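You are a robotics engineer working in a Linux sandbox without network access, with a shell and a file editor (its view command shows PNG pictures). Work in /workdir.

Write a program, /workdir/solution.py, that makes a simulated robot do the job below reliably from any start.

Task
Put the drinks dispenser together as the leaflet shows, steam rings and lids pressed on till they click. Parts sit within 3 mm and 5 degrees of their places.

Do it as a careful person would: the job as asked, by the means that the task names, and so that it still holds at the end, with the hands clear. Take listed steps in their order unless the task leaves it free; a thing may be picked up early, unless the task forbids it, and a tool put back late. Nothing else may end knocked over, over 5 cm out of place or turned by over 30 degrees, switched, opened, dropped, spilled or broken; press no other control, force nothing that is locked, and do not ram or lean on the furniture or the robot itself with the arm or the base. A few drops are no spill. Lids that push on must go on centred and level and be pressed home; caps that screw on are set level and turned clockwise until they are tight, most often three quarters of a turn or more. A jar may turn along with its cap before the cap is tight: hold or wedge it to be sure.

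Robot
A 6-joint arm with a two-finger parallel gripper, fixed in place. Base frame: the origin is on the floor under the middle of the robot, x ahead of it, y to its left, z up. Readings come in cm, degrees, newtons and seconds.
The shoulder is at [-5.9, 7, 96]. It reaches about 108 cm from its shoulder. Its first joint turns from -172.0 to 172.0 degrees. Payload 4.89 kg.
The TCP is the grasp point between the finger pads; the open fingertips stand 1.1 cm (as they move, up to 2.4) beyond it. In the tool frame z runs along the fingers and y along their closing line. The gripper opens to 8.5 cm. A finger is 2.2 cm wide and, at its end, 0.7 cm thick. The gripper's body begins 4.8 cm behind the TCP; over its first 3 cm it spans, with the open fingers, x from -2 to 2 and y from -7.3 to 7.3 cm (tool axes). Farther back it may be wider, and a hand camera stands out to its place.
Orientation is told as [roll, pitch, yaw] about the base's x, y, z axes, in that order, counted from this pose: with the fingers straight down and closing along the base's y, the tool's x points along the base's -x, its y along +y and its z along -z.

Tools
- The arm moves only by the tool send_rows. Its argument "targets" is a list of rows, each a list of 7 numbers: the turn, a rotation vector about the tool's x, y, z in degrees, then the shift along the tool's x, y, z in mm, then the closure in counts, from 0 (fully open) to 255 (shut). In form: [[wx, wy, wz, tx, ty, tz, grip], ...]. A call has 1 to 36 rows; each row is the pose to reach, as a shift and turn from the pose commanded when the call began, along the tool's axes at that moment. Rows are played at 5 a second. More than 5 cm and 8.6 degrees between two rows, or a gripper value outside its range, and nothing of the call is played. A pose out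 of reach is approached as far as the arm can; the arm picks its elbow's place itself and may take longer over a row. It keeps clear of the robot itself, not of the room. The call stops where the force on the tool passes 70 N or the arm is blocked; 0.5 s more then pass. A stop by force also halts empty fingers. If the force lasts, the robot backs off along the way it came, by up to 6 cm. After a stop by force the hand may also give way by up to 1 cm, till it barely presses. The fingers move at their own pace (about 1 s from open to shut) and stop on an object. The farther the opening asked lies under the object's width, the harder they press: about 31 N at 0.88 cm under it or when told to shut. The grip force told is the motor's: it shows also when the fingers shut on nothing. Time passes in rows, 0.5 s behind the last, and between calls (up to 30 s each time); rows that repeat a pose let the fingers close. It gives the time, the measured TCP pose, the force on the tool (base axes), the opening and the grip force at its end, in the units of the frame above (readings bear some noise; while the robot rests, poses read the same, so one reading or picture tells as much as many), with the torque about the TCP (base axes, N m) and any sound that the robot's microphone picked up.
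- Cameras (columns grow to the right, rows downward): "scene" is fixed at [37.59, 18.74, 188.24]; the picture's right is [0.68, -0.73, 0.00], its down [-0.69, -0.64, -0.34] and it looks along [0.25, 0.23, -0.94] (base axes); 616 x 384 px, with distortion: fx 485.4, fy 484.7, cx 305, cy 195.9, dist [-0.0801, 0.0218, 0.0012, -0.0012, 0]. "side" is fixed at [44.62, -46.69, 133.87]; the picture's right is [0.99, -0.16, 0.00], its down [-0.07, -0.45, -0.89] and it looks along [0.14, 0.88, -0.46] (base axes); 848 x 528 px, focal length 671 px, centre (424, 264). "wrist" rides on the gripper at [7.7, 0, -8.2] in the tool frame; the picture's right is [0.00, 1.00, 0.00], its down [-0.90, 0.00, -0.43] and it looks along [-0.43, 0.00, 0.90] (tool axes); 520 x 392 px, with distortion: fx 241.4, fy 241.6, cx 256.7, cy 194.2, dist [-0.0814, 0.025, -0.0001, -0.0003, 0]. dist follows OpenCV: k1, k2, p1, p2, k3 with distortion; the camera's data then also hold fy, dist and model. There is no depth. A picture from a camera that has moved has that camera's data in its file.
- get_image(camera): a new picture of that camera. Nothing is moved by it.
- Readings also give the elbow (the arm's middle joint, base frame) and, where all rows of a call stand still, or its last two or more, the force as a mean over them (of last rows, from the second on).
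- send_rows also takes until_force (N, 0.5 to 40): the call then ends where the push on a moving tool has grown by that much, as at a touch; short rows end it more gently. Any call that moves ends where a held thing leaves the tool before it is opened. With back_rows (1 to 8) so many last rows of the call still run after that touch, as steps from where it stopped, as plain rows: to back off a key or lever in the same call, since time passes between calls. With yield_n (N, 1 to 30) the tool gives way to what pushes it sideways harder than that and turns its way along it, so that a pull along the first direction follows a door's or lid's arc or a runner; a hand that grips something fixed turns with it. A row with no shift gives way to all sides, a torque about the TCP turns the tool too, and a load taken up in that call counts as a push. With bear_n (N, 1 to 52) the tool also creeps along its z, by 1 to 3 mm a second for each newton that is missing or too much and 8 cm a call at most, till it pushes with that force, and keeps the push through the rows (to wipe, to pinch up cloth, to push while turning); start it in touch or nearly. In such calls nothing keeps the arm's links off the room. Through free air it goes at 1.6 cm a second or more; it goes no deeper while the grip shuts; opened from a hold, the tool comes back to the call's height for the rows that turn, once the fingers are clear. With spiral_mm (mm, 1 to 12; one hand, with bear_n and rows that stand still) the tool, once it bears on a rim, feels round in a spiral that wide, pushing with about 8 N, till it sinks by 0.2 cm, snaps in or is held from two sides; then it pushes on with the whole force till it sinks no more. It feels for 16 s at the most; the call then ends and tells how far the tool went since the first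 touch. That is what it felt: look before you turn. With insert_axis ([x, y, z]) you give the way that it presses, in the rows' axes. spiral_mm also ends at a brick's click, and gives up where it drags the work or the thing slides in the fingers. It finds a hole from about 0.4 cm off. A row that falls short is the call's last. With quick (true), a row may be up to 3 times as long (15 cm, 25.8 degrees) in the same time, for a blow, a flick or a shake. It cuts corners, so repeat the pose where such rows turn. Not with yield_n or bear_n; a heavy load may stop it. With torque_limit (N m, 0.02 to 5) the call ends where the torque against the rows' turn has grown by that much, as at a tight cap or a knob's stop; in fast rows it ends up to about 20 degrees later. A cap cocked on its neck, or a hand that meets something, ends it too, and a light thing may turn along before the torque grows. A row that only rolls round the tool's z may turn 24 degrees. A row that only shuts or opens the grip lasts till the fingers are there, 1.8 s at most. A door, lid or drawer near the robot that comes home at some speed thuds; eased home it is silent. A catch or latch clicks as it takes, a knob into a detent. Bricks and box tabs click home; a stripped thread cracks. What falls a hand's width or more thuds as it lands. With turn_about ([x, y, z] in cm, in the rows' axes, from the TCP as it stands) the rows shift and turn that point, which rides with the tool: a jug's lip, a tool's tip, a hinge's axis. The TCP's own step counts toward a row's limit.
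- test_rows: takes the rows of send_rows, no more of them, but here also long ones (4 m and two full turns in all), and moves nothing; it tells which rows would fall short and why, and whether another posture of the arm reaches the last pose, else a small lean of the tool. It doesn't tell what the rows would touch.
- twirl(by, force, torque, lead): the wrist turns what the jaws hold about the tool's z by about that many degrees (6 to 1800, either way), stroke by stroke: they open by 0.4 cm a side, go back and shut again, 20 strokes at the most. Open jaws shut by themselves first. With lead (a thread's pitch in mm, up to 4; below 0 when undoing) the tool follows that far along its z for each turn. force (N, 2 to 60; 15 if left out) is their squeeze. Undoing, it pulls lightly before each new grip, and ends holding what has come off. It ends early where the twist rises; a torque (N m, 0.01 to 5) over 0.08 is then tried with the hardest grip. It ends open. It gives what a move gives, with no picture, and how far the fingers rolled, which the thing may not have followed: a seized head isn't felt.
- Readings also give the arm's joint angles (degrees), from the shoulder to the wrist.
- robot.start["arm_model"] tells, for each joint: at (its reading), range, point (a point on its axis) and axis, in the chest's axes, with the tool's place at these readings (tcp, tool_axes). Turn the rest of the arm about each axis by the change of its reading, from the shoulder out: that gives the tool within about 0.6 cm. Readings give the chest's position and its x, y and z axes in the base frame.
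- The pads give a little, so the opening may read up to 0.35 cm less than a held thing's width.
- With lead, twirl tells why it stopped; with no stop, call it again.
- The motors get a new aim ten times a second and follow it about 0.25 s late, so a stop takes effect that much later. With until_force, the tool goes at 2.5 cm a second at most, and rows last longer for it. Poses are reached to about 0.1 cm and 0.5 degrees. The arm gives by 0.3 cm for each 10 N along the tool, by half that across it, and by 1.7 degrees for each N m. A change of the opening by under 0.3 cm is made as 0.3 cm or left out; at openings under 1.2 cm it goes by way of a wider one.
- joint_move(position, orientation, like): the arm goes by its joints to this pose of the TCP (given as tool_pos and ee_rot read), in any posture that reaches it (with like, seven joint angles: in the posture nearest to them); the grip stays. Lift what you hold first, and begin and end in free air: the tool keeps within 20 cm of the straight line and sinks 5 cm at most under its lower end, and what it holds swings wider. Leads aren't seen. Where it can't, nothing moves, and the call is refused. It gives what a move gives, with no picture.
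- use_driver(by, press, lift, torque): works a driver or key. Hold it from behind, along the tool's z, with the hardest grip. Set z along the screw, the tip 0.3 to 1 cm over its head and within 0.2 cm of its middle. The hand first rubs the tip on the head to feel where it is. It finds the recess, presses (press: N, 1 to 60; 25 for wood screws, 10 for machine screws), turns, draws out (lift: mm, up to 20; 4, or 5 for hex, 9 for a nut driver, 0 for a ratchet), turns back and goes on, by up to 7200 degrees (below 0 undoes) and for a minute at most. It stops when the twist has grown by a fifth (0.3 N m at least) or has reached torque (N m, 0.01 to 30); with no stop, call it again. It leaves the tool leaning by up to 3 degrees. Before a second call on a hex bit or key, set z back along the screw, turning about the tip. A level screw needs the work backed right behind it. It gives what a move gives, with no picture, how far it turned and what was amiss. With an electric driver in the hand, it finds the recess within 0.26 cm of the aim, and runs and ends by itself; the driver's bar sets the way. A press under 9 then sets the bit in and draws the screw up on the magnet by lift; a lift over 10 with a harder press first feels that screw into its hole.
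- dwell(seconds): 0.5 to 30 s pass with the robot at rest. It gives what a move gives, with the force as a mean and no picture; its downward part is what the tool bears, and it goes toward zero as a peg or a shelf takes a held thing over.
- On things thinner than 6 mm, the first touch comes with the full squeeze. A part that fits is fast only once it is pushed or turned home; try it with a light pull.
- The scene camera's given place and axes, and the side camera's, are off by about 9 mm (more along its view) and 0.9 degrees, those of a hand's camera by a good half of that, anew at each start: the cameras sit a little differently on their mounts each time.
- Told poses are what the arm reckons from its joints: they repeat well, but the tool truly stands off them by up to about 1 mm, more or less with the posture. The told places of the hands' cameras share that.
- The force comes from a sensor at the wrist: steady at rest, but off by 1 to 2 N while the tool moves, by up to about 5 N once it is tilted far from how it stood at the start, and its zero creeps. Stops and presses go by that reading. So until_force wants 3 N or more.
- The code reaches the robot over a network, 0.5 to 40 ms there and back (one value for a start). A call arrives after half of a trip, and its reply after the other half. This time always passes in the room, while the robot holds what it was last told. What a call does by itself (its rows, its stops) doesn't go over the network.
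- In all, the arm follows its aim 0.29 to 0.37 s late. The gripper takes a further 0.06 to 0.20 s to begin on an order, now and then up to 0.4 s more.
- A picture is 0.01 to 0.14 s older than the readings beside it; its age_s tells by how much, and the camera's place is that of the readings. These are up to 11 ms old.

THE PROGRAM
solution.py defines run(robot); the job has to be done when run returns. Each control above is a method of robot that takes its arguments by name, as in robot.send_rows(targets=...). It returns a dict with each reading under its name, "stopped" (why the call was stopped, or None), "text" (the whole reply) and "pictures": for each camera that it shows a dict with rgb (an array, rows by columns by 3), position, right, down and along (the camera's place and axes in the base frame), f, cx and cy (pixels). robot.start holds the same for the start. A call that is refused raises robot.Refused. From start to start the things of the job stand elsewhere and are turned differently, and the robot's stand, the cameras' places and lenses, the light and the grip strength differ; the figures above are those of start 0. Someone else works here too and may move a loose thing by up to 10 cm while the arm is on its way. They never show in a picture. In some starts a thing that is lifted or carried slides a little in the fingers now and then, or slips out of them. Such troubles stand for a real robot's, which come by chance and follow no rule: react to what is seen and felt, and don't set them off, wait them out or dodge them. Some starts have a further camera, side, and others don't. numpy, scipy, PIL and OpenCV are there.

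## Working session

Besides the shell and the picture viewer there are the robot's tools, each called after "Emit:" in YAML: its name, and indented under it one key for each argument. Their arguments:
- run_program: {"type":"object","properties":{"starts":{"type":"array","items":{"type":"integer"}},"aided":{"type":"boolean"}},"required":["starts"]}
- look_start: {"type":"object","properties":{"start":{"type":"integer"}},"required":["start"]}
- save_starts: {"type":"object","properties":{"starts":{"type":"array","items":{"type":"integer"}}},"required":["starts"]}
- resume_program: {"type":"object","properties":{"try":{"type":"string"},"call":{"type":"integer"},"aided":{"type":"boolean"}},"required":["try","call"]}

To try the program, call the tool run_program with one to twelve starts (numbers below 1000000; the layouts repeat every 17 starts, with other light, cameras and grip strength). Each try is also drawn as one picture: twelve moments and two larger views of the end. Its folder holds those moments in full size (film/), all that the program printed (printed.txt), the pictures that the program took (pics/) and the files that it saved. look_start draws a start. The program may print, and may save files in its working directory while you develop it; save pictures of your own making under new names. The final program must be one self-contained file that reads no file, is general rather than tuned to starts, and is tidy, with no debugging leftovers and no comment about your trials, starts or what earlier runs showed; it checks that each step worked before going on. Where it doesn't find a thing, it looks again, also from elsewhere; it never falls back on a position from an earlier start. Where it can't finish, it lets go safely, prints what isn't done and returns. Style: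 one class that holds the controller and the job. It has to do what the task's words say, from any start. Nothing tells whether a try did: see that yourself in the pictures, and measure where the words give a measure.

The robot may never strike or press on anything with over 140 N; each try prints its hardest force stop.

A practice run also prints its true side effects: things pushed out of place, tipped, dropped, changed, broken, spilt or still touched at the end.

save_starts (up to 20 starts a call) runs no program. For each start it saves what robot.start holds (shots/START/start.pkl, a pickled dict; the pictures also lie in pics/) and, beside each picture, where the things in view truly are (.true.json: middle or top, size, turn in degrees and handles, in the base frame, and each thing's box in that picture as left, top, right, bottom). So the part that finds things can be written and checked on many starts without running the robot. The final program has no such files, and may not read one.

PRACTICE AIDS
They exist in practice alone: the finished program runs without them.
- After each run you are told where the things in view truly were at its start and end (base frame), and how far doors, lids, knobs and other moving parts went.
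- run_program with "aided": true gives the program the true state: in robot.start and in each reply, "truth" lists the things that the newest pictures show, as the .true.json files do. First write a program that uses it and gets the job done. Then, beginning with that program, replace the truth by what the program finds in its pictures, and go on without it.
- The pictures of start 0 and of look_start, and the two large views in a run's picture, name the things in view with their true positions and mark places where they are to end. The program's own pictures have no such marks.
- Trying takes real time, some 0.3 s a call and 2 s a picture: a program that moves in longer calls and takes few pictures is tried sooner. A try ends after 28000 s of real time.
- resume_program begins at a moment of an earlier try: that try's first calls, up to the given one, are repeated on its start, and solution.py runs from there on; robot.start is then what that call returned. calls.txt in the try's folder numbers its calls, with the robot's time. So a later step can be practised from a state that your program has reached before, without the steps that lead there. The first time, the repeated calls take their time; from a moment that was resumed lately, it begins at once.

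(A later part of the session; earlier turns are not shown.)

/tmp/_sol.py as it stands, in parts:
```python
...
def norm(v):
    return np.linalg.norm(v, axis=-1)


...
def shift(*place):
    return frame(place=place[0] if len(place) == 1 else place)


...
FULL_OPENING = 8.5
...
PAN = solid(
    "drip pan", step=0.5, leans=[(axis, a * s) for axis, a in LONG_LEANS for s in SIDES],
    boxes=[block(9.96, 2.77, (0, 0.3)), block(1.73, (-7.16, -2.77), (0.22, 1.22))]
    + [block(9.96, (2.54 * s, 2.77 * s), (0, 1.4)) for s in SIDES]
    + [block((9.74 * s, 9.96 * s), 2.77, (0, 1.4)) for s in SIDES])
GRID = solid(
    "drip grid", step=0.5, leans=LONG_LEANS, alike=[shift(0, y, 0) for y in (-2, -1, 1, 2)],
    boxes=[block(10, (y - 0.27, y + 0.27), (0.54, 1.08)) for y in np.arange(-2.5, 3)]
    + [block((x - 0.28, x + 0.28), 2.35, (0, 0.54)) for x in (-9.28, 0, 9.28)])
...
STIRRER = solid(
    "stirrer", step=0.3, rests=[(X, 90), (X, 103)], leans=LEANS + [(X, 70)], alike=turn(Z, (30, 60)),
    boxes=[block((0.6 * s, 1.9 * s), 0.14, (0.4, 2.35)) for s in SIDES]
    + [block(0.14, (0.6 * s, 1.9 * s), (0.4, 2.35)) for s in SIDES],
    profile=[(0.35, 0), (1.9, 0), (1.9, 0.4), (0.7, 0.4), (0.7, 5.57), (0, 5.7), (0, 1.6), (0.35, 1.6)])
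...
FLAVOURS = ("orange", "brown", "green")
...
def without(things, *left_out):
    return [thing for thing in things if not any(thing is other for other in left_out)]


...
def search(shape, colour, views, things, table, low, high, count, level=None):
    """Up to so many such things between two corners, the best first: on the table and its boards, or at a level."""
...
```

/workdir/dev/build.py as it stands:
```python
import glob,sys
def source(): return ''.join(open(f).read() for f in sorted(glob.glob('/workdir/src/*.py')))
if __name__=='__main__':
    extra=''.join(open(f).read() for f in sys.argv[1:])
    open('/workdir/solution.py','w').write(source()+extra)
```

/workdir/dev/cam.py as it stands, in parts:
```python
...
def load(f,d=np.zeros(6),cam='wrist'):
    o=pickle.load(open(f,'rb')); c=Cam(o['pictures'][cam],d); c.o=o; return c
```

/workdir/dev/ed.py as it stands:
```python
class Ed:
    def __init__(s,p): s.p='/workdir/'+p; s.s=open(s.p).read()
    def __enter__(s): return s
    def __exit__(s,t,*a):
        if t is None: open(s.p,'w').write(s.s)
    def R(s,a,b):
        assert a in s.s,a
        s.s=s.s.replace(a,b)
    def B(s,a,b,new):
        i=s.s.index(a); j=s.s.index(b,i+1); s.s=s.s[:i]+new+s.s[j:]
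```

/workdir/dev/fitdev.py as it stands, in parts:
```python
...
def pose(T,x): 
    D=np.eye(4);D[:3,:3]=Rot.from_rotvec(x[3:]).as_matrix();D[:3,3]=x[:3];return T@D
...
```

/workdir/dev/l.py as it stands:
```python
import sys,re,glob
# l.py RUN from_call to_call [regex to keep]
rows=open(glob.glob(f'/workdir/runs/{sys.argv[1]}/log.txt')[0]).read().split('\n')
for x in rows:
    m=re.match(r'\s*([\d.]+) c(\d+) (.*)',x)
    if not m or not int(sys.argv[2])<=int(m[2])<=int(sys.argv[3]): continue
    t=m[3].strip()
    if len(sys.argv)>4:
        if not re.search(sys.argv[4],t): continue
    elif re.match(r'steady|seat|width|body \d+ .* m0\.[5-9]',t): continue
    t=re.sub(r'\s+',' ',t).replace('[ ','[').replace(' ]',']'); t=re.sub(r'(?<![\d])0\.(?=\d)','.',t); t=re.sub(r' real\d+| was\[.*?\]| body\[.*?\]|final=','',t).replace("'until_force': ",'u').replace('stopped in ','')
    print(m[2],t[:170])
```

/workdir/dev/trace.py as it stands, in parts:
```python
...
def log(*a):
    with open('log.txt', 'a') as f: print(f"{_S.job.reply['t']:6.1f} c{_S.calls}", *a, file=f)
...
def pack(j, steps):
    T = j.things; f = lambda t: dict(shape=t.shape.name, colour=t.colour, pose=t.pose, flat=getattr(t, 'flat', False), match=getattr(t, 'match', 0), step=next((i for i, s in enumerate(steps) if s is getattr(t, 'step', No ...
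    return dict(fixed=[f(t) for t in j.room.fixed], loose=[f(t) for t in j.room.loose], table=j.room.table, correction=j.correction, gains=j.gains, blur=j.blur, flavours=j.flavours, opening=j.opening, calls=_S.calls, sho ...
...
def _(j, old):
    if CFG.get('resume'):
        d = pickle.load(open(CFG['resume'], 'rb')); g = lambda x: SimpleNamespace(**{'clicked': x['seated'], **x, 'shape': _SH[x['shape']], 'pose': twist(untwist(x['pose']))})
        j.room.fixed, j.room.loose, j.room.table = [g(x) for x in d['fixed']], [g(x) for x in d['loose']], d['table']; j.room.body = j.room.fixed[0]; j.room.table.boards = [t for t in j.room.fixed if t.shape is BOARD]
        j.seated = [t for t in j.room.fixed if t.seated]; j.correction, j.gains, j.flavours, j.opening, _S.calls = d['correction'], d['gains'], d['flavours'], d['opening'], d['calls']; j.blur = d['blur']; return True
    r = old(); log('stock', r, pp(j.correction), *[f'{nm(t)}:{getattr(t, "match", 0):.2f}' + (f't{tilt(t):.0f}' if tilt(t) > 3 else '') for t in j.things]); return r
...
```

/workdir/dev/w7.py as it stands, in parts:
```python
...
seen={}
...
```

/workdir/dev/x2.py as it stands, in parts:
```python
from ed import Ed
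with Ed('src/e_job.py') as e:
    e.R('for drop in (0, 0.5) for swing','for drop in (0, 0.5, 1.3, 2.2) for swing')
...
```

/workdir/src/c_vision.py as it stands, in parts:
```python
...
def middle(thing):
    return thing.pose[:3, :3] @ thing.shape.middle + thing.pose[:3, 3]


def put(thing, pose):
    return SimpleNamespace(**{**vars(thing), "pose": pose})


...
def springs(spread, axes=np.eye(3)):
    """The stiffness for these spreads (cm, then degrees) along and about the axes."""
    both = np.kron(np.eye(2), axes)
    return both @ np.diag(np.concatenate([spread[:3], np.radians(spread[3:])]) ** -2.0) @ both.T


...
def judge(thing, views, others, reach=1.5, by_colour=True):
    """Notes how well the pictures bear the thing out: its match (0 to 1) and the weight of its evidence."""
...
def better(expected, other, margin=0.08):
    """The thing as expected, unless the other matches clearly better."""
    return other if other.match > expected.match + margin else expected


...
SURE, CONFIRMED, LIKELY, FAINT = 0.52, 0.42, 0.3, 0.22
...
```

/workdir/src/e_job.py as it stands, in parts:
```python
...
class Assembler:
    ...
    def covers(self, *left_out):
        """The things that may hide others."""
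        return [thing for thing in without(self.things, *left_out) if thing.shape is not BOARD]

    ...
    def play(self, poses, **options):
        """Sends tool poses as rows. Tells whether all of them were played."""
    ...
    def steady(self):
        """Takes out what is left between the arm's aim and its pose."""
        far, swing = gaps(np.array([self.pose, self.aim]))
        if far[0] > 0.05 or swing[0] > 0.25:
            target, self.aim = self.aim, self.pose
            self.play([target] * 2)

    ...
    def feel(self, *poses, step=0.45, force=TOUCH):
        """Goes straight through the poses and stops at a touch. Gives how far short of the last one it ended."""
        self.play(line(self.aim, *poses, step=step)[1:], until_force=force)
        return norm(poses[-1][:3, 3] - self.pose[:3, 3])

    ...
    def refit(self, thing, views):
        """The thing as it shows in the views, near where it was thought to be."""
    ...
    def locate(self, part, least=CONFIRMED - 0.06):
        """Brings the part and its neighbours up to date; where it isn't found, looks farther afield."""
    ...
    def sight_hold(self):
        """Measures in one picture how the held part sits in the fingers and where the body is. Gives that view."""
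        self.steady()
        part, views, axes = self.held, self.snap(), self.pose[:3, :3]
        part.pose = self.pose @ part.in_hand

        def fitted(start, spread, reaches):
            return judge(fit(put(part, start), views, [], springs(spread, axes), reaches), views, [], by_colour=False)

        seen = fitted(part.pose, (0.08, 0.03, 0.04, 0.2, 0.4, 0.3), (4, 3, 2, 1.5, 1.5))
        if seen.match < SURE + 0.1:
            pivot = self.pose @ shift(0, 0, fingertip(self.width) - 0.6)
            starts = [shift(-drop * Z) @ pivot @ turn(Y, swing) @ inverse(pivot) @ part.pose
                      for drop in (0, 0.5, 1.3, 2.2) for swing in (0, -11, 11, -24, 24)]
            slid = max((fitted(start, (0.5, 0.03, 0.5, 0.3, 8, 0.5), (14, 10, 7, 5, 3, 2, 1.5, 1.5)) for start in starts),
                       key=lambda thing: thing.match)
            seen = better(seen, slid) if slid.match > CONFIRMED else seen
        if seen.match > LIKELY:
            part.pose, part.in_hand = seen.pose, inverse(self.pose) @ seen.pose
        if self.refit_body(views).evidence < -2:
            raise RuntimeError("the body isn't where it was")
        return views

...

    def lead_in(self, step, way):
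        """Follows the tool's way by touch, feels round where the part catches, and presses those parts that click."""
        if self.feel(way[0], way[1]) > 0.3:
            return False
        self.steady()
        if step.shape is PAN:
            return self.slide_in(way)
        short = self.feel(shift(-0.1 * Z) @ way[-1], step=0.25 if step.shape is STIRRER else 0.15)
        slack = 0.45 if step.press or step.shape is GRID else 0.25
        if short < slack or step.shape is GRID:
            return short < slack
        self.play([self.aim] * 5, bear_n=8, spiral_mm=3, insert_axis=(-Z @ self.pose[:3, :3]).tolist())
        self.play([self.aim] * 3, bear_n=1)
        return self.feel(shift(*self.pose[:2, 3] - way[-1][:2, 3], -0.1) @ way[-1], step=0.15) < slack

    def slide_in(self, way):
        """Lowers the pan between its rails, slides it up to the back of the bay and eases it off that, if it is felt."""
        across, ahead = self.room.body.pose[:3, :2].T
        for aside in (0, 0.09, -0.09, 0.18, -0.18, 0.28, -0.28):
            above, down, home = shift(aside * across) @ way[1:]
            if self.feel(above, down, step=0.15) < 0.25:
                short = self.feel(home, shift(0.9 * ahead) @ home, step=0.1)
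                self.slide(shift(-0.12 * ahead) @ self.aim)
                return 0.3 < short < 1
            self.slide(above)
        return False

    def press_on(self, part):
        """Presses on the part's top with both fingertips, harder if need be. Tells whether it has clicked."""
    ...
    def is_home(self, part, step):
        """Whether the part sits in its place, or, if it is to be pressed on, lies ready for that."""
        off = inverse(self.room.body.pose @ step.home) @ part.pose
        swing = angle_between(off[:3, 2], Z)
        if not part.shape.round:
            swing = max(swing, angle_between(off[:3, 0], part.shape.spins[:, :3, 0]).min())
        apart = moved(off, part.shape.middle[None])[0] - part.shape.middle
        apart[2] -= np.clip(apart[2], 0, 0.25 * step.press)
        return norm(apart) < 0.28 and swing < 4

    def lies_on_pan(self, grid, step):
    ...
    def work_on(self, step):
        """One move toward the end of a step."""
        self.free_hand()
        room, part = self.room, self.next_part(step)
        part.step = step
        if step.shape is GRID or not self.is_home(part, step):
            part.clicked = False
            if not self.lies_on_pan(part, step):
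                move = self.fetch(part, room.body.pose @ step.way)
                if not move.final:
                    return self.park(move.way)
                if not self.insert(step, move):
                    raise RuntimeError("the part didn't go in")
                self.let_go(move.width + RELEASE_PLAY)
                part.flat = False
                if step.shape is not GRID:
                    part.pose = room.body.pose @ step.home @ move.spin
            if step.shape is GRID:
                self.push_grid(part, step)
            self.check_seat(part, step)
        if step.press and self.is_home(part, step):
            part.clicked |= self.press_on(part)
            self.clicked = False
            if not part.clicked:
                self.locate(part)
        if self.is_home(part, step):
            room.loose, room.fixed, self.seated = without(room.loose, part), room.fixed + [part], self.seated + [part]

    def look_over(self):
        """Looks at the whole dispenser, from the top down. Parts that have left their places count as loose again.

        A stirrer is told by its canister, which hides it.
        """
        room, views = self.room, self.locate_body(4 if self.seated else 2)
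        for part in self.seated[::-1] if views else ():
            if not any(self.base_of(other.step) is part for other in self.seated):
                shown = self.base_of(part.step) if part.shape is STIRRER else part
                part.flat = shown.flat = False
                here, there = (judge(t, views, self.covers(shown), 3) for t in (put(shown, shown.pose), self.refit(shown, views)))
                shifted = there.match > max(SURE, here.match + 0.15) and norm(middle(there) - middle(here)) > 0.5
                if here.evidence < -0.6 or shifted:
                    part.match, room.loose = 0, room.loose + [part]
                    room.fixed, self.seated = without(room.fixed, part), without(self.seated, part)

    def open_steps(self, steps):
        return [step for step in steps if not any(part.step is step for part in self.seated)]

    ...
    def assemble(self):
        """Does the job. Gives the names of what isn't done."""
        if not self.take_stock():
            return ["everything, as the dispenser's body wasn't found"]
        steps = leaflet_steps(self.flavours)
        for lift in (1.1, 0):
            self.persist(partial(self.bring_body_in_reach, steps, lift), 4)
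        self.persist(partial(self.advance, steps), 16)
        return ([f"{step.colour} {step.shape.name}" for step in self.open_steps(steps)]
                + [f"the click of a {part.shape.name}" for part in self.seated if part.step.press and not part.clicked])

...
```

```bash
cd /workdir/dev; cat > w23.py <<'EOF'
import pickle,numpy as np,collections
H=pickle.load(open('/tmp/holds0.pkl','rb'))+pickle.load(open('/tmp/holds1.pkl','rb'))
def old(s,C):
    if not C: return s
    c=max(C,key=lambda c:c[0]); return c if c[0]>.42 and c[0]>s[0]+.08 else s
def mk(least,margin,per=0):
    def f(s,C):
        if not C: return s
        c=max(C,key=lambda c:c[1]-per*c[3]); return c if c[1]>least and c[1]>s[1]+margin else s
    return f
def ratio(least,r,m=0):
    def f(s,C):
        if not C: return s
        c=max(C,key=lambda c:c[1]); return c if c[1]>least and c[1]>s[1]*r+m else s
    return f
K=[h for h in H if h[3][2]<3]
print(len(H),len(K))
for name,f in [('never',lambda s,C:s),('old',old),('c.3/.08',mk(.3,.08)),('c.3/.12',mk(.3,.12)),('c.3/.15',mk(.3,.15)),('c.3/.2',mk(.3,.2)),('r1.3',ratio(.3,1.3)),('r1.4',ratio(.3,1.4)),('r1.5',ratio(.28,1.5))]:
    e=np.array([f(h[3],h[4])[2] for h in K]); print(name,[(t,int((e>t).sum())) for t in (.25,.35,.5,1)],e.mean().round(3),'switch',sum(f(h[3],h[4]) is not h[3] for h in H))
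print('big nominal errors / unknown with switch')
for h in H:
    if h[4]:
        c=max(h[4],key=lambda c:c[1])
        if (h[3][2]>.45 and h[3][2]<3) or c[1]>h[3][1]+.12 and c[3]>.3: print(h[0][4:],h[1],h[2][:8],np.round(h[3][:3],2),np.round(c,2))
EOF
python w23.py
```

```text
820 615
never [(0.25, 47), (0.35, 26), (0.5, 15), (1, 6)] 0.143 switch 0
old [(0.25, 39), (0.35, 16), (0.5, 9), (1, 6)] 0.14 switch 144
c.3/.08 [(0.25, 37), (0.35, 14), (0.5, 7), (1, 3)] 0.136 switch 131
c.3/.12 [(0.25, 36), (0.35, 14), (0.5, 7), (1, 3)] 0.133 switch 79
c.3/.15 [(0.25, 36), (0.35, 14), (0.5, 5), (1, 2)] 0.129 switch 60
c.3/.2 [(0.25, 32), (0.35, 13), (0.5, 6), (1, 3)] 0.13 switch 35
r1.3 [(0.25, 37), (0.35, 15), (0.5, 7), (1, 3)] 0.134 switch 81
r1.4 [(0.25, 36), (0.35, 15), (0.5, 7), (1, 3)] 0.133 switch 56
r1.5 [(0.25, 33), (0.35, 14), (0.5, 5), (1, 2)] 0.129 switch 41
big nominal errors / unknown with switch
start75 17 nozzle [0.29 0.25 0.08] [ 0.51  0.41  0.37  0.32 -1.79]
start84 7 drip gri [0.53 0.53 0.52] [ 0.71  0.71  0.07  0.62 -3.81]
start84 32 nozzle [0.38 0.38 0.01] [ 0.55  0.55  0.51  0.52 -1.07]
start84 47 steam ri [ 0.38  0.29 42.96] [ 0.52  0.43 42.99  0.49 -2.53]
start84 64 canister [0.28 0.28 0.34] [0.49 0.49 0.12 0.45 1.76]
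start86 30 nozzle [0.2  0.13 0.3 ] [ 0.35  0.31  0.16  0.43 -7.89]
start86 31 nozzle [0.23 0.17 0.3 ] [ 0.41  0.39  0.2   0.48 -7.8 ]
start93 11 nozzle [0.17 0.07 0.78] [ 0.33  0.14  1.45  0.87 22.81]
start201 49 canister [0.23 0.23 0.7 ] [ 0.53  0.53  0.07  0.69 -3.54]
start97 2 drip pan [0.36 0.36 0.12] [ 0.6   0.6   0.45  0.54 -0.95]
start97 7 drip gri [0.52 0.52 2.93] [0.56 0.56 3.04 0.13 0.04]
start97 14 drip gri [0.43 0.43 0.51] [ 0.72  0.72  0.28  0.69 -3.64]
start97 48 canister [0.24 0.24 0.24] [ 0.47  0.47  0.23  0.45 -1.41]
start97 66 lid [ 0.25  0.25 15.59] [ 0.62  0.62 15.59  0.61 -0.44]
start97 72 lid [ 0.2   0.2  15.59] [ 0.43  0.43 15.59  0.83  1.89]
start99 5 drip gri [0.35 0.35 0.62] [ 0.67  0.67  0.07  0.64 -6.79]
start206 9 drip gri [0.51 0.51 0.39] [ 0.71  0.71  0.11  0.37 -2.9 ]
start208 4 drip pan [0.33 0.33 0.29] [0.56 0.56 0.11 0.33 2.7 ]
start208 7 drip gri [0.38 0.38 0.44] [0.58 0.58 0.16 0.33 4.31]
start208 78 lid [ 0.37  0.37 15.59] [ 0.54  0.54 15.59  0.48  1.84]
start214 57 lid [ 0.41  0.41 15.59] [ 0.54  0.54 15.59  0.34  2.04]
start97 33 nozzle [0.35 0.31 0.48] [ 0.47  0.46  0.41  0.29 -5.38]
start97 64 canister [0.24 0.24 0.54] [ 0.49  0.49  0.28  0.78 -2.98]
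start97 76 lid [ 0.26  0.26 15.59] [ 0.55  0.55 15.59  0.38  1.77]
start83 4 drip pan [0.16 0.16 0.26] [0.55 0.55 0.19 0.36 3.74]
start83 9 drip gri [0.33 0.29 1.22] [ 0.74  0.74  0.08  1.19 -9.58]
start83 34 steam ri [ 0.35  0.29 38.06] [ 0.55  0.44 38.15  0.37 -2.06]
start85 8 drip gri [0.56 0.56 0.51] [0.66 0.66 0.15 0.41 1.12]
start85 78 lid [ 0.15  0.15 15.59] [ 0.75  0.75 15.59  0.45 -0.92]
start87 40 steam ri [ 0.37  0.27 28.43] [ 0.5   0.4  28.48  0.44 -2.55]
start89 27 nozzle [0.41 0.41 0.19] [0.53 0.53 0.21 0.36 3.14]
start91 44 steam ri [0.36 0.36 8.44] [0.76 0.76 8.28 0.38 0.1 ]
start91 55 canister [0.33 0.33 0.46] [0.57 0.57 0.08 0.49 2.83]
start91 58 canister [0.34 0.34 0.32] [0.61 0.61 0.14 0.44 2.25]
start202 11 drip gri [0.39 0.39 0.83] [ 0.69  0.66  0.05  0.86 -3.79]
start202 45 canister [0.35 0.35 0.59] [0.59 0.59 0.12 0.68 1.39]
start96 24 nozzle [0.18 0.09 0.39] [0.54 0.31 0.06 0.38 0.48]
start207 43 canister [0.35 0.35 0.1 ] [ 0.47  0.47  0.67  0.58 -5.47]
start207 54 stirrer [0.33 0.27 0.47] [  0.41   0.4    2.62   2.15 -13.63]
start209 9 drip gri [0.57 0.57 0.44] [ 0.69  0.69  0.06  0.44 -2.14]
start209 46 canister [0.14 0.12 1.3 ] [0.34 0.31 0.29 1.05 1.83]
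start209 47 canister [0.13 0.11 1.3 ] [0.34 0.31 0.28 1.07 1.84]
start209 48 canister [0.14 0.12 1.38] [0.33 0.32 0.31 1.11 1.9 ]
start213 58 funnel [0.16 0.16 2.51] [  0.26   0.26   2.52   0.47 -21.73]
```

```bash
cd /workdir/dev; cat > w24.py <<'EOF'
import re,glob,numpy as np,collections
f=lambda s: np.array(s.split(),float)
R=collections.defaultdict(list);Hm=collections.defaultdict(list);bad=[];pr=collections.defaultdict(list)
for d in sorted(glob.glob('/workdir/runs/0[23][0-9]_start*')):
    if d.split('/')[-1]<'026': continue
    try: L=open(d+'/log.txt').read().split('\n')
    except: continue
    for i,x in enumerate(L):
        if ' press ' in x:
            j=next((j for j in range(i,max(i-9,0),-1) if 'home? True' in L[j]),None)
            if j is None: continue
            m=re.search(r'refit (\w+) v(\d+) m([\d.]+)',L[j-1]) or re.search(r'located (\w+) ()m([\d.]+)',L[j-1])
            if not m: continue
            t=re.search(r'true\[([^\]]*)\]',L[j-1]); h=f(re.search(r'\[([^\]]*)\]',L[j])[1])
            if 'False' in x or any('u38' in y or "': 38" in y for y in L[j:i]): bad.append((d.split('/')[-1],x.split()[1],x.split()[-1],m[1],m[2],m[3],h,t and t[1]))
            else:
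                Hm[m[1]].append(np.r_[np.hypot(*h[:2]),h[2],np.hypot(*h[3:5])])
                if t and m[2]=='1': R[m[1]].append(f(t[1])[2]+h[2])
for k in R: print(k,len(R[k]),np.quantile(R[k],[0,.05,.5,.95,1]).round(2))
for k in Hm: print(k,len(Hm[k]),np.quantile(Hm[k],[.5,.9,.98,1],axis=0).round(2).T)
print(*bad,sep='\n')
EOF
python w24.py; grep -n "^RING\|^LID\|^FUNNEL\|^NOZZLE\|^STIRRER\|^CANISTER" -A3 ../src/b_shapes.py | cut -c1-200
```

```text
ring 68 [0.   0.06 0.14 0.21 0.31]
ring 201 [[0.11 0.2  0.24 0.26]
 [0.01 0.03 0.06 0.15]
 [0.36 0.66 1.24 2.14]]
lid 191 [[0.09 0.16 0.19 0.25]
 [0.02 0.04 0.06 0.13]
 [0.5  0.87 1.09 3.17]]
('033_start202', 'c553', 'False', 'lid', '1', '0.68', array([ 0.  ,  0.04, -0.01, -0.08,  1.42,  0.19]), None)
('034_start211', 'c273', 'False', 'ring', '1', '0.71', array([ 0.18,  0.16,  0.  ,  0.29,  0.46, 75.01]), ' 0.13 -0.09  0.36')
('034_start211', 'c399', 'False', 'ring', '1', '0.33', array([  0.12,   0.12,  -0.  ,  -0.48,  -0.18, 104.98]), None)
151:NOZZLE = solid(
152-    "nozzle", step=0.25, rests=[(X, 76), (X, 180)], leans=LEANS + [(X, 100)],
153-    profile=[(0.39, 0), (0.84, 0.12), (0.85, 2.2), (1.39, 2.26), (1.39, 3.13), (0.39, 3.2)])
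154:FUNNEL = solid(
155-    "funnel", rests=[(X, 71.6), (X, 180)], leans=LEANS + [(X, 100)],
156-    profile=[(1.5, 0), (1.8, 0), (1.8, 1.3), (2.6, 2.4), (2.6, 3.4), (2.3, 3.4), (2.3, 2.4), (1.5, 1.3), (0.5, 1.3),
157-             (0.5, 1.0), (1.5, 1.0)])
158:RING = solid(
159-    "steam ring", rests=[(X, 90), (X, 180)], leans=LEANS, alike=[shift(0, 0, 1.97) @ turn(X, 180)],
160-    profile=[(1.92, 0), (2.22, 0), (2.22, 0.6), (2.6, 0.64), (2.6, 1.33), (1.31, 1.38), (1.31, 0.6), (1.92, 0.6)])
161:CANISTER = solid(
162-    "canister", step=0.45, rests=[(Y, 90), (Y, -90), (X, -90), (X, 180)], leans=[(X, 125), (X, 15)],
163-    boxes=[block(2.66, 3.56, (0, 0.3)), block(0.88, (-9.16, -3.56), (1.72, 2.65))]
164-    + [block(2.66, (3.35 * s, 3.56 * s), (0, 6.6)) for s in SIDES]
--
167:STIRRER = solid(
168-    "stirrer", step=0.3, rests=[(X, 90), (X, 103)], leans=LEANS + [(X, 70)], alike=turn(Z, (30, 60)),
169-    boxes=[block((0.6 * s, 1.9 * s), 0.14, (0.4, 2.35)) for s in SIDES]
170-    + [block(0.14, (0.6 * s, 1.9 * s), (0.4, 2.35)) for s in SIDES],
--
172:LID = solid(
173-    "lid", rests=[(Y, 90), (Y, -90), (X, 180), (Y, 152), (Y, -152)], leans=[(X, 20), (Y, 20), (X, 80)],
174-    boxes=[block(2.28, 3.2, (0, 0.63)), block(2.66, 3.57, (0.63, 1.38)), block(0.45, 1.75, (1.38, 2.57))])
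175-HOLDER = solid("holder", profile=[(0.96, 0), (1.65, 0), (1.65, 1.15), (0.96, 1.15)])
```

```bash
cd /workdir/dev; python l.py 033_start202 528 590 | head -50; grep -n "clicked" ../src/[a-d]*.py; sed -n 330,533p ../src/c_vision.py
```

```text
530 refit lid v1 m.53 e2.8 g.53 flat [-.02 .1 0.] #65
537 hold lid m.51 w.99 [-.23 .01 .25] [-0. -10.28 .09] #66
540 > {u5} row 7: touch [1.4 -.5 2.]
540 feel short .44 [.05 .05 -.43]
540 lead_in True tool-way [.06 -.03 .33]
543 refit lid v1 m.68 e4.2 g.68 tilt1 [.01 -.05 -.01] #67
543 home? True [0. .04 -.01 -.08 1.42 .19]
548 > {u28} row 14: touch [.3 -.1 3.3]
548 feel short 2.58 [.03 .02 -2.58]
551 > {u38} row 18: touch [-.4 .7 4.2]
551 feel short 2.59 [-.09 .01 -2.59]
553 press False
558 refit lid v2 m.52 e4.7 g.52 tilt4 [.15 .12 .18]
558 located lid m.52 [67.7 53.29 96.42] tilt4
558 home? False [-.16 .21 .17 4.01 .9 -.6]
558 == step 18 lid
562 refit lid v2 m.67 e7.8 g.67 tilt6 [.08 -.09 .21]
562 located lid m.67 [67.78 53.2 96.63] tilt6
562 home? False [-.08 .37 .39 5.55 -.8 .04]
562 grasp lid brown True cost.9 w1.0 lean16 phi10 st73
566 refit lid v1 m.54 e3.0 g.54 tilt6 [-.15 -.06 -.01] #68
573 hold lid m.49 w.99 [.01 -0. -0.] [0. .03 .01] #69
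576 > {u5} row 7: touch [1.1 -.1 2.2]
576 feel short .34 [.05 .06 -.33]
576 lead_in True tool-way [.08 -.02 .23]
579 refit lid v1 m.71 e4.8 g.71 tilt1 [-.17 -.02 -.01] #70
579 home? True [.08 -.16 -.01 .11 .75 -.2]
584 > {u28} heard: snap | row 17: touch [-1.3 -2.1 3.7]
584 feel short 2.26 [.03 .07 -2.25]
586 press True
586 == step 19 lid
586 grasp lid green True cost.4 w1.0 lean0 phi0 st70
590 refit lid v1 m.53 e3.0 g.53 flat [-.03 -.01 0.] #71
../src/c_vision.py:493:                           step=None, clicked=False)
    grid = sheet_of(body.pose[:2, 3] - 90, body.pose[:2, 3] + 90, body.pose[2, 3], 0.8)
    wood = ndimage.binary_opening(votes(views, grid, "table board", [body]) > 0.7)
    labels, _ = ndimage.label(ndimage.binary_dilation(wood, iterations=3))
    points = grid[wood & (np.bincount(labels[wood], minlength=labels.max() + 1) > 400)[labels]][:, :2]
    return SimpleNamespace(level=body.pose[2, 3], sides=ConvexHull(points).equations, low=points.min(0), high=points.max(0),
                           boards=[])


def find_boards(views, things, table):
    """The two rectangles of darker wood on the table."""
    grid, around = sheet_of(table.low, table.high, table.level + 1, 0.5), sheet_of((-23, -23), (23, 23), 0, 0.5)
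    darker = np.float32(votes(views, grid, "board", things) - votes(views, grid, "table", things))
    turns, boards = turn(Z, np.arange(0, 180, 2)), []
    masks = [(abs(moved(inverse(turned), around)[..., :2]) < BOARD.bounds[1, :2]).all(-1) for turned in turns]
    sums = np.array([cv2.filter2D(darker, -1, np.float32(mask / mask.sum()), borderType=cv2.BORDER_CONSTANT) for mask in masks])
    while len(boards) < 2 and sums.max() > 0.25:
        yaw, *cell = np.unravel_index(sums.argmax(), sums.shape)
        place = grid[tuple(cell)]
        board = SimpleNamespace(shape=BOARD, colour="board", pose=shift(place - Z) @ turns[yaw])
        boards.append(fit(board, views, things, springs((0.3, 0.3, 0.005, 0.03, 0.03, 1)), (4, 3, 2, 1.5)))
        sums[:, norm(grid - place) < 27] = 0
    return boards


def best_views(views, place, things, count):
    """The nearest views with a free sight of the place."""
    around = place + lattice((-2, -2, 0), (2, 2, 0), 1)
    worth = [sightings(view, around, "grey", things)[1].mean() / norm(view.pose[:3, 3] - place) for view in views]
    return [views[i] for i in np.argsort(worth)[::-1][:count] if worth[i] > 0]


def blobs(shape, colour, views, things, table, grid):
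    """Places on the grid where a thing of this colour and size may be, the likeliest first."""
    inside = (inset(table, grid) > 0) & (norm(grid[..., :2]) < 112 + shape.radius / 2)
    share = np.zeros(inside.shape)
    for thing in things:
        if thing.shape is LEAFLET:
            inside[inside] = distance(LEAFLET, moved(inverse(thing.pose), grid[inside])) > 2.5
    share[inside] = votes(views, grid[inside], colour, things, table)
    size = np.ptp(shape.bounds, axis=0)[:2].min() / norm(grid[0, 1] - grid[0, 0])
    share = ndimage.gaussian_filter(share, 0.22 * size)
    peaks = (share == ndimage.maximum_filter(share, int(0.7 * size))) & (share > 0.15)
    return grid[peaks][np.argsort(-share[peaks])]


def coverage(shape, poses, moves, screens):
    """For each pose and move, how much of the colour the shape's outline covers on the screens, less the rest."""
    merit = np.zeros((len(poses), len(moves)))
    centre = poses[0, :3, :3] @ shape.middle + poses[0, :3, 3]
    for screen in screens:
        def cast(points):
            local = (points - screen.eye) @ screen.axes.T
            return local[..., :2] / local[..., 2:] * screen.scale

        half = int(1.2 * shape.radius / screen.step) + 2
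        pieces = [np.int32(8 * (cast(moved(poses, piece)) - cast(centre) + half)) for piece in shape.pieces]
        for i in range(len(poses)):
            mask = np.zeros((2 * half + 1,) * 2, np.float32)
            for piece in pieces:
                cv2.fillConvexPoly(mask, cv2.convexHull(piece[i]), 1, shift=3)
            sums = cv2.matchTemplate(screen.weights, mask, cv2.TM_CCORR)
            merit[i] += pick(sums, cast(centre + moves) + len(sums) // 2)
    return merit


def stances(shape, colour, views, things, table, place, level):
    """The poses near the place whose outlines cover the colour best: upright first, then the likeliest others."""
    step, play = 0.7 * shape.step, 0.5 * shape.radius + 0.8
    half = int((1.2 * shape.radius + 1.6 * play) / step) + 4
    screens = []
    for view in views:
        eye, ahead = view.pose[:3, 3], unit(place - view.pose[:3, 3])
        right = unit(np.cross(view.pose[:3, 1], ahead))
        axes = np.array([right, np.cross(ahead, right), ahead])
        rays = place - eye + step * lattice((-half, -half), (half, half), 1)[:, ::-1] @ axes[:2]
        yes, no = testimony(view, eye + rays * (eye[2] - place[2]) / np.maximum(-rays[:, 2:], 1), colour, things, table)
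        screens.append(SimpleNamespace(eye=eye, axes=axes, step=step, scale=norm(place - eye) / step,
                                       weights=np.float32(yes - 0.8 * no).reshape(2 * half + 1, -1)))

    def best(tip):
        centre = np.array([*place[:2], level - moved(tip, shape.rim - shape.middle)[:, 2].min()])
        for yaws, span, gap in ((np.arange(0, 360, 15), play, 1.5 * step), (np.arange(-10, 11, 2), 4 * step, step)):
            turned = turn(Z, yaws) @ tip
            moves = lattice((-span, -span, 0), (span, span, 0), gap)
            merit = coverage(shape, shift(centre) @ turned @ shift(-shape.middle), moves, screens)
            yaw, move = np.unravel_index(merit.argmax(), merit.shape)
            tip, centre = turned[yaw], centre + moves[move]
        return merit.max(), shift(centre) @ tip @ shift(-shape.middle)

    yield best(shape.tips[0])
    yield from sorted(map(best, shape.tips[1:]), key=lambda found: -found[0])[:3]


def tilt(thing):
    return angle_between(thing.pose[:3, 2], Z)


def aligned(pose, axis, towards):
    """The pose, turned about its origin by the least that brings an axis (base frame) to a new direction."""
    return frame(turn(unit(np.cross(axis, towards)), angle_between(axis, towards))[:3, :3] @ pose[:3, :3], pose[:3, 3])


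def lowest(thing):
    return moved(thing.pose, thing.shape.rim)[:, 2].min()


def weigh(thing, views, others, table):
    """Judges the thing, and doubts it where it would hang in the air, reach into something or double a known one."""
    thing, height = judge(thing, views, others), lowest(thing) - table.level
    depth = overlap(thing, others, 0.7)
    if height > 1.7 and depth == 0:
        thing.match *= 0.6
    if height > 1.7 and depth == 0 or depth > 0.9 or max(-height, overlap(thing, table.boards)) > 0.3:
        thing.evidence = min(thing.evidence, 0.6 * thing.evidence)
    if any(t.shape is thing.shape and norm(middle(t) - middle(thing)) < 0.4 * t.shape.radius for t in others):
        thing.match, thing.evidence = 0, -9
    return thing


def settle(thing, views, others, table):
    """Prefers the thing at rest on the table or a board, where the pictures allow that."""
    shape, up = thing.shape, thing.pose[2, :3]
    rests = np.array(shape.rests)[:, 2, :3]
    if shape.round:
        rests = np.column_stack([norm(rests[:, :2])[:, None] * unit(up[:2]), rests[:, 2]])
    rest = rests[np.argmax(rests @ up)]
    thing = weigh(thing, views, others, table)
    thing.flat = False
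    flat = put(thing, aligned(thing.pose @ shift(shape.middle), thing.pose[:3, :3] @ rest, Z) @ shift(-shape.middle))
    drop = support(table, middle(flat)[None])[0] - lowest(flat)
    if angle_between(rest, up) > 14 or abs(drop) > 0.7:
        return thing
    flat = fit(put(flat, shift(drop * Z) @ flat.pose), views, others, springs((1, 1, 0.005, 0.03, 0.03, 10)), (3, 2, 1.5, 1.5))
    flat = weigh(flat, views, others, table)
    flat.flat = True
    flat.evidence *= 1.5 if shape is PAN else 1.3 if rest[2] > 0.99 else 1.15
    return strongest([flat, thing])


def shake(thing, views, others, table):
    """Tries poses round the best one so far, for a long part that may lie across other things."""
    views = best_views(views, middle(thing), others, 6)
    thing = settle(put(thing, thing.pose), views, others, table)
    for step in np.random.default_rng(0).normal(size=(40, 6)) * (0.4, 0.7, 0.9, 0.2, 0.12, 0.05):
        if thing.match > SURE + 0.08:
            break
        start = put(thing, thing.pose @ twist(step))
        seen = fit(start, views, others, springs((1, 1, 1, 10, 10, 10)), (9, 6, 4, 3, 2, 1.5, 1.5))
        thing = strongest([thing, settle(seen, views, others, table)])
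    return thing


def overlap(thing, others, margin=0.0):
    """How deep the thing, grown by the margin, reaches into the others."""
    skin = moved(thing.pose, thing.shape.skin)
    near = [t for t in others if norm(middle(t) - middle(thing)) < t.shape.radius + thing.shape.radius + margin]
    return max([0] + [margin + 1.5 * (t.shape is LEAFLET) - distance(t.shape, moved(inverse(t.pose), skin)).min() for t in near])


def recognise(shape, colour, views, things, table, place, level):
    """The thing that best explains the pictures near the place."""
    views = best_views(views, place, things, 6 if shape.radius < 12 else 12)
    best = SimpleNamespace(shape=shape, colour=colour, pose=shift(place - shape.middle), match=0, evidence=-99, flat=False,
                           step=None, clicked=False)
    near = [t for t in things if any(in_front(view, best, [t]) for view in views)]
    reaches = [20, 16, 12] * (shape is LEAFLET) + [max(1, 1.6 * shape.step) * r for r in (4, 3)] + [3, 2, 2, 1.5]
    for merit, pose in stances(shape, colour, views, near, table, place, level) if views else ():
        for change in shape.alike if merit > 0 else ():
            thing = fit(put(best, pose @ change), views, near, springs((1, 1, 0.6, 8, 8, 20)), reaches)
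            best = strongest([best, settle(thing, views, near, table)])
        if best.match > SURE + 0.08:
            break
    return best


def search(shape, colour, views, things, table, low, high, count, level=None):
    """Up to so many such things between two corners, the best first: on the table and its boards, or at a level."""
    grid, height = sheet_of(low, high, 0, 1.5 * shape.step), moved(shape.tips[0], shape.middle[None])[0, 2]
    grid[..., 2] = height + (support(table, grid) if level is None else level)
    found = []
    for place in blobs(shape, colour, views, things, table, grid)[:count + 10]:
        sure = [t for t in found if t.match > SURE]
        if len(sure) >= count:
            break
        if all(norm(middle(t) - place) > 0.7 * shape.radius for t in sure):
            found.append(recognise(shape, colour, views, things + sure, table, place, place[2] - height))
    kept = []
    for thing in sorted(found, key=lambda t: -t.evidence):
        apart = all(norm(middle(t) - middle(thing)) > 0.9 * shape.radius for t in kept)
        if thing.match > FAINT and apart and overlap(thing, things) < 0.5:
            kept.append(thing)
    return kept[:count]


def find_holders(views, boards, things):
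    """The three holders for the nozzles, on whichever end of a board shows them."""
    rows = [[SimpleNamespace(shape=HOLDER, colour="table board", pose=board.pose @ turn(Z, yaw) @ shift(place))
             for place in HOLDER_PLACES] for board in boards for yaw in (0, 180)]
    for row in rows:
        for i, holder in enumerate(row):
            near = best_views(views, middle(holder), things, 5) or views[:1]
            row[i] = judge(fit(holder, near, things, springs((0.3, 0.3, 0.02, 0.1, 0.1, 1)), (3, 2, 1.5)), near, things)
    best = max(rows, key=lambda row: sum(holder.match for holder in row), default=[])
    return best if sum(holder.match for holder in best) > 1.1 else []
```

```bash
cd /workdir/dev; cat > /tmp/e2.py <<'EOF'
from ed import Ed
with Ed('src/c_vision.py') as e:
    e.R("step=None, clicked=False)", "step=None, fast=False)")
with Ed('src/e_job.py') as e:
    e.R('''springs(spread, axes), reaches), views, [], by_colour=False)''', '''springs(spread, axes), reaches), views, [])''')
    e.R('''            seen = better(seen, slid) if slid.match > CONFIRMED else seen
        if seen.match > LIKELY:
''', '''            seen = better(seen, slid, margin=0.15) if slid.match > LIKELY else seen
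        if judge(seen, views, [], by_colour=False).match > LIKELY:
''')
    e.B('''    def lead_in(self, step, way):''', '''    def slide_in(self, way):''', '''    def lead_in(self, step, way):
        """Follows the tool's way by touch, and feels round where the part catches. A ring or lid must be felt to bear."""
        if self.feel(way[0], way[1]) > 0.3:
            return False
        self.steady()
        if step.shape is PAN:
            return self.slide_in(way)
        beyond, slack = (0.5, 0.28) if step.press else (0.1, 0.35 if step.shape is GRID else 0.15)
        high = self.feel(shift(-beyond * Z) @ way[-1], step=0.25 if step.shape is STIRRER else 0.15) - beyond
        if high > slack and step.shape is not GRID:
            self.play([self.aim] * 5, bear_n=8, spiral_mm=3, insert_axis=(-Z @ self.pose[:3, :3]).tolist())
            self.play([self.aim] * 3, bear_n=1)
            high = self.feel(shift(*self.pose[:2, 3] - way[-1][:2, 3], -beyond) @ way[-1], step=0.15) - beyond
        return -0.3 < high < slack

''')
    e.R('''        """Whether the part sits in its place, or, if it is to be pressed on, lies ready for that."""
''', '''        """Whether the part sits in its place, or, if it is to be pressed on, lies ready for that.

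        A part that has been made fast there before gets the benefit of the doubt.
        """
''')
    e.R('''        return norm(apart) < 0.28 and swing < 4
''', '''        return norm(apart) < (0.5 if part.fast else 0.28) and swing < (6 if part.fast else 4)
''')
    e.R('''        if step.shape is GRID or not self.is_home(part, step):
            part.clicked = False
''', '''        if not self.is_home(part, step) or step.shape is GRID and not part.fast:
            part.fast = False
''')
    e.R('''        if step.press and self.is_home(part, step):
            part.clicked |= self.press_on(part)
            self.clicked = False
            if not part.clicked:
                self.locate(part)
        if self.is_home(part, step):
''', '''        if step.press and not part.fast and self.is_home(part, step):
            part.fast, self.clicked = self.press_on(part), False
            if not part.fast:
                self.locate(part)
        if self.is_home(part, step):
            part.fast |= not step.press
''')
    e.R('''if part.step.press and not part.clicked])''', '''if not part.fast])''')
    e.R('''                here, there = (judge(t, views, self.covers(shown), 3) for t in (put(shown, shown.pose), self.refit(shown, views)))
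                shifted = there.match > max(SURE, here.match + 0.15) and norm(middle(there) - middle(here)) > 0.5
                if here.evidence < -0.6 or shifted:
''', '''                seen = self.refit(shown, views)
                here, there = (judge(put(t, t.pose), views, self.covers(shown), 3) for t in (shown, seen))
                shifted = there.match > max(SURE, here.match + 0.15) and norm(middle(there) - middle(here)) > 0.5
                if shifted or here.evidence < -0.6 or seen.evidence < -1:
''')
with Ed('dev/trace.py') as e:
    e.R("clicked=any(t is s for s in j.seated))", "fast=any(t is s for s in j.seated))")
    e.R("{'clicked': x['seated'],", "{'fast': x['seated'],")
EOF
PYTHONPATH=. python /tmp/e2.py; grep -n "clicked\|\.fast" ../src/e_job.py
```

```text
37:        self.seated, self.doubted, self.barred, self.clicked = [], [], [], False
54:        self.clicked |= any(row.startswith("heard") and ("snap" in row or "click" in row) for row in reply["text"].split("\n"))
363:                self.held, self.clicked = part, False
432:            if self.lead_in(step, way) or step.press and self.clicked:
483:        """Presses on the part's top with both fingertips, harder if need be. Tells whether it has clicked."""
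492:            if self.clicked:
495:        return self.clicked
577:        """Sets aside whatever is held. If it has clicked on or can't be taken anywhere, lets it go where it comes to rest."""
579:        if part and not self.clicked:
641:        return norm(apart) < (0.5 if part.fast else 0.28) and swing < (6 if part.fast else 4)
664:        if not self.is_home(part, step) or step.shape is GRID and not part.fast:
665:            part.fast = False
679:        if step.press and not part.fast and self.is_home(part, step):
680:            part.fast, self.clicked = self.press_on(part), False
681:            if not part.fast:
684:            part.fast |= not step.press
739:                + [f"the click of a {part.shape.name}" for part in self.seated if not part.fast])
```

```bash
cd /workdir/runs; grep -l "click of" */printed.txt; grep -c "press False" */log.txt | grep -v ":0"; grep -h "heard" 03*/log.txt | grep -o "heard: [a-z ,]*" | sort | uniq -c; for d in 03*; do grep -h "heard: snap" $d/log.txt | wc -l; done | sort | uniq -c
```

```text
023_start6/printed.txt
023_start6/log.txt:3
033_start202/log.txt:1
034_start211/log.txt:2
    263 heard: snap 
     16 heard: thud 
      1 heard: thud, thud, thud 
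      1 0
      2 1
      3 5
     41 6
```

```bash
cd /workdir/dev; cat > /tmp/e3.py <<'EOF'
from ed import Ed
with Ed('src/e_job.py') as e:
    e.R('''        self.opening, self.held, self.fallen, self.flavours = FULL_OPENING, None, None, FLAVOURS
        self.seated, self.doubted, self.barred, self.clicked = [], [], [], False
''', '''        self.opening, self.flavours, self.clicked = FULL_OPENING, FLAVOURS, False
        self.held, self.fallen, self.cocked = None, None, None
        self.seated, self.doubted, self.barred = [], [], []
''')
    e.R('''        if not self.is_home(part, step) or step.shape is GRID and not part.fast:
            part.fast = False
''', '''        if part is self.cocked or not self.is_home(part, step) or step.shape is GRID and not part.fast:
            part.fast, self.cocked = False, None
''')
    e.B('''        if step.press and not part.fast and self.is_home(part, step):''', '''            room.loose, room.fixed, self.seated = without(room.loose, part)''', '''        if self.is_home(part, step):
            if step.press and not part.fast and not self.press_on(part):
                part.match, self.cocked = 0, part
                raise RuntimeError("the part didn't click")
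            part.fast, self.clicked = True, False
''')
    e.B('''        return ([f"{step.colour} {step.shape.name}" for step''', '''
    def finish(self):''', '''        return [f"{step.colour} {step.shape.name}" for step in self.open_steps(steps)]
''')
EOF
PYTHONPATH=. python /tmp/e3.py; sed -n '/def work_on/,/def open_steps/p' ../src/e_job.py;  sed -n '/def assemble/,$p' ../src/e_job.py
```

```text
    def work_on(self, step):
        """One move toward the end of a step."""
        self.free_hand()
        room, part = self.room, self.next_part(step)
        part.step = step
        if part is self.cocked or not self.is_home(part, step) or step.shape is GRID and not part.fast:
            part.fast, self.cocked = False, None
            if not self.lies_on_pan(part, step):
                move = self.fetch(part, room.body.pose @ step.way)
                if not move.final:
                    return self.park(move.way)
                if not self.insert(step, move):
                    raise RuntimeError("the part didn't go in")
                self.let_go(move.width + RELEASE_PLAY)
                part.flat = False
                if step.shape is not GRID:
                    part.pose = room.body.pose @ step.home @ move.spin
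            if step.shape is GRID:
                self.push_grid(part, step)
            self.check_seat(part, step)
        if self.is_home(part, step):
            if step.press and not part.fast and not self.press_on(part):
                part.match, self.cocked = 0, part
                raise RuntimeError("the part didn't click")
            part.fast, self.clicked = True, False
            room.loose, room.fixed, self.seated = without(room.loose, part), room.fixed + [part], self.seated + [part]

    def look_over(self):
        """Looks at the whole dispenser, from the top down. Parts that have left their places count as loose again.

        A stirrer is told by its canister, which hides it.
        """
        room, views = self.room, self.locate_body(4 if self.seated else 2)
        for part in self.seated[::-1] if views else ():
            if not any(self.base_of(other.step) is part for other in self.seated):
                shown = self.base_of(part.step) if part.shape is STIRRER else part
                part.flat = shown.flat = False
                seen = self.refit(shown, views)
                here, there = (judge(put(t, t.pose), views, self.covers(shown), 3) for t in (shown, seen))
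                shifted = there.match > max(SURE, here.match + 0.15) and norm(middle(there) - middle(here)) > 0.5
                if shifted or here.evidence < -0.6 or seen.evidence < -1:
                    part.match, room.loose = 0, room.loose + [part]
                    room.fixed, self.seated = without(room.fixed, part), without(self.seated, part)

    def open_steps(self, steps):
    def assemble(self):
        """Does the job. Gives the names of what isn't done."""
        if not self.take_stock():
            return ["everything, as the dispenser's body wasn't found"]
        steps = leaflet_steps(self.flavours)
        for lift in (1.1, 0):
            self.persist(partial(self.bring_body_in_reach, steps, lift), 4)
        self.persist(partial(self.advance, steps), 16)
        return [f"{step.colour} {step.shape.name}" for step in self.open_steps(steps)]

    def finish(self):
        """Leaves the hand empty, open and well above the work."""
        with suppress(RuntimeError, self.robot.Refused):
            self.free_hand()
        with suppress(RuntimeError, self.robot.Refused):
            q = posture(self.pose, self.room.shoulder)
            self.travel(arm_frames(np.array([q[0], 50, 38, 0, np.pi / 2, q[5]]), self.room.shoulder)[0], FULL_OPENING)


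def run(robot):
    assembler = Assembler(robot)
    left = assembler.assemble()
    assembler.finish()
    print("Not done: " + ", ".join(left) if left else "The dispenser is assembled.")
```

```bash
cd /workdir; python dev/build.py dev/trace.py && python -m py_compile solution.py && awk 'length>130' src/*.py | head; cp -r src /tmp/src_035
```

```text
(no output)
```

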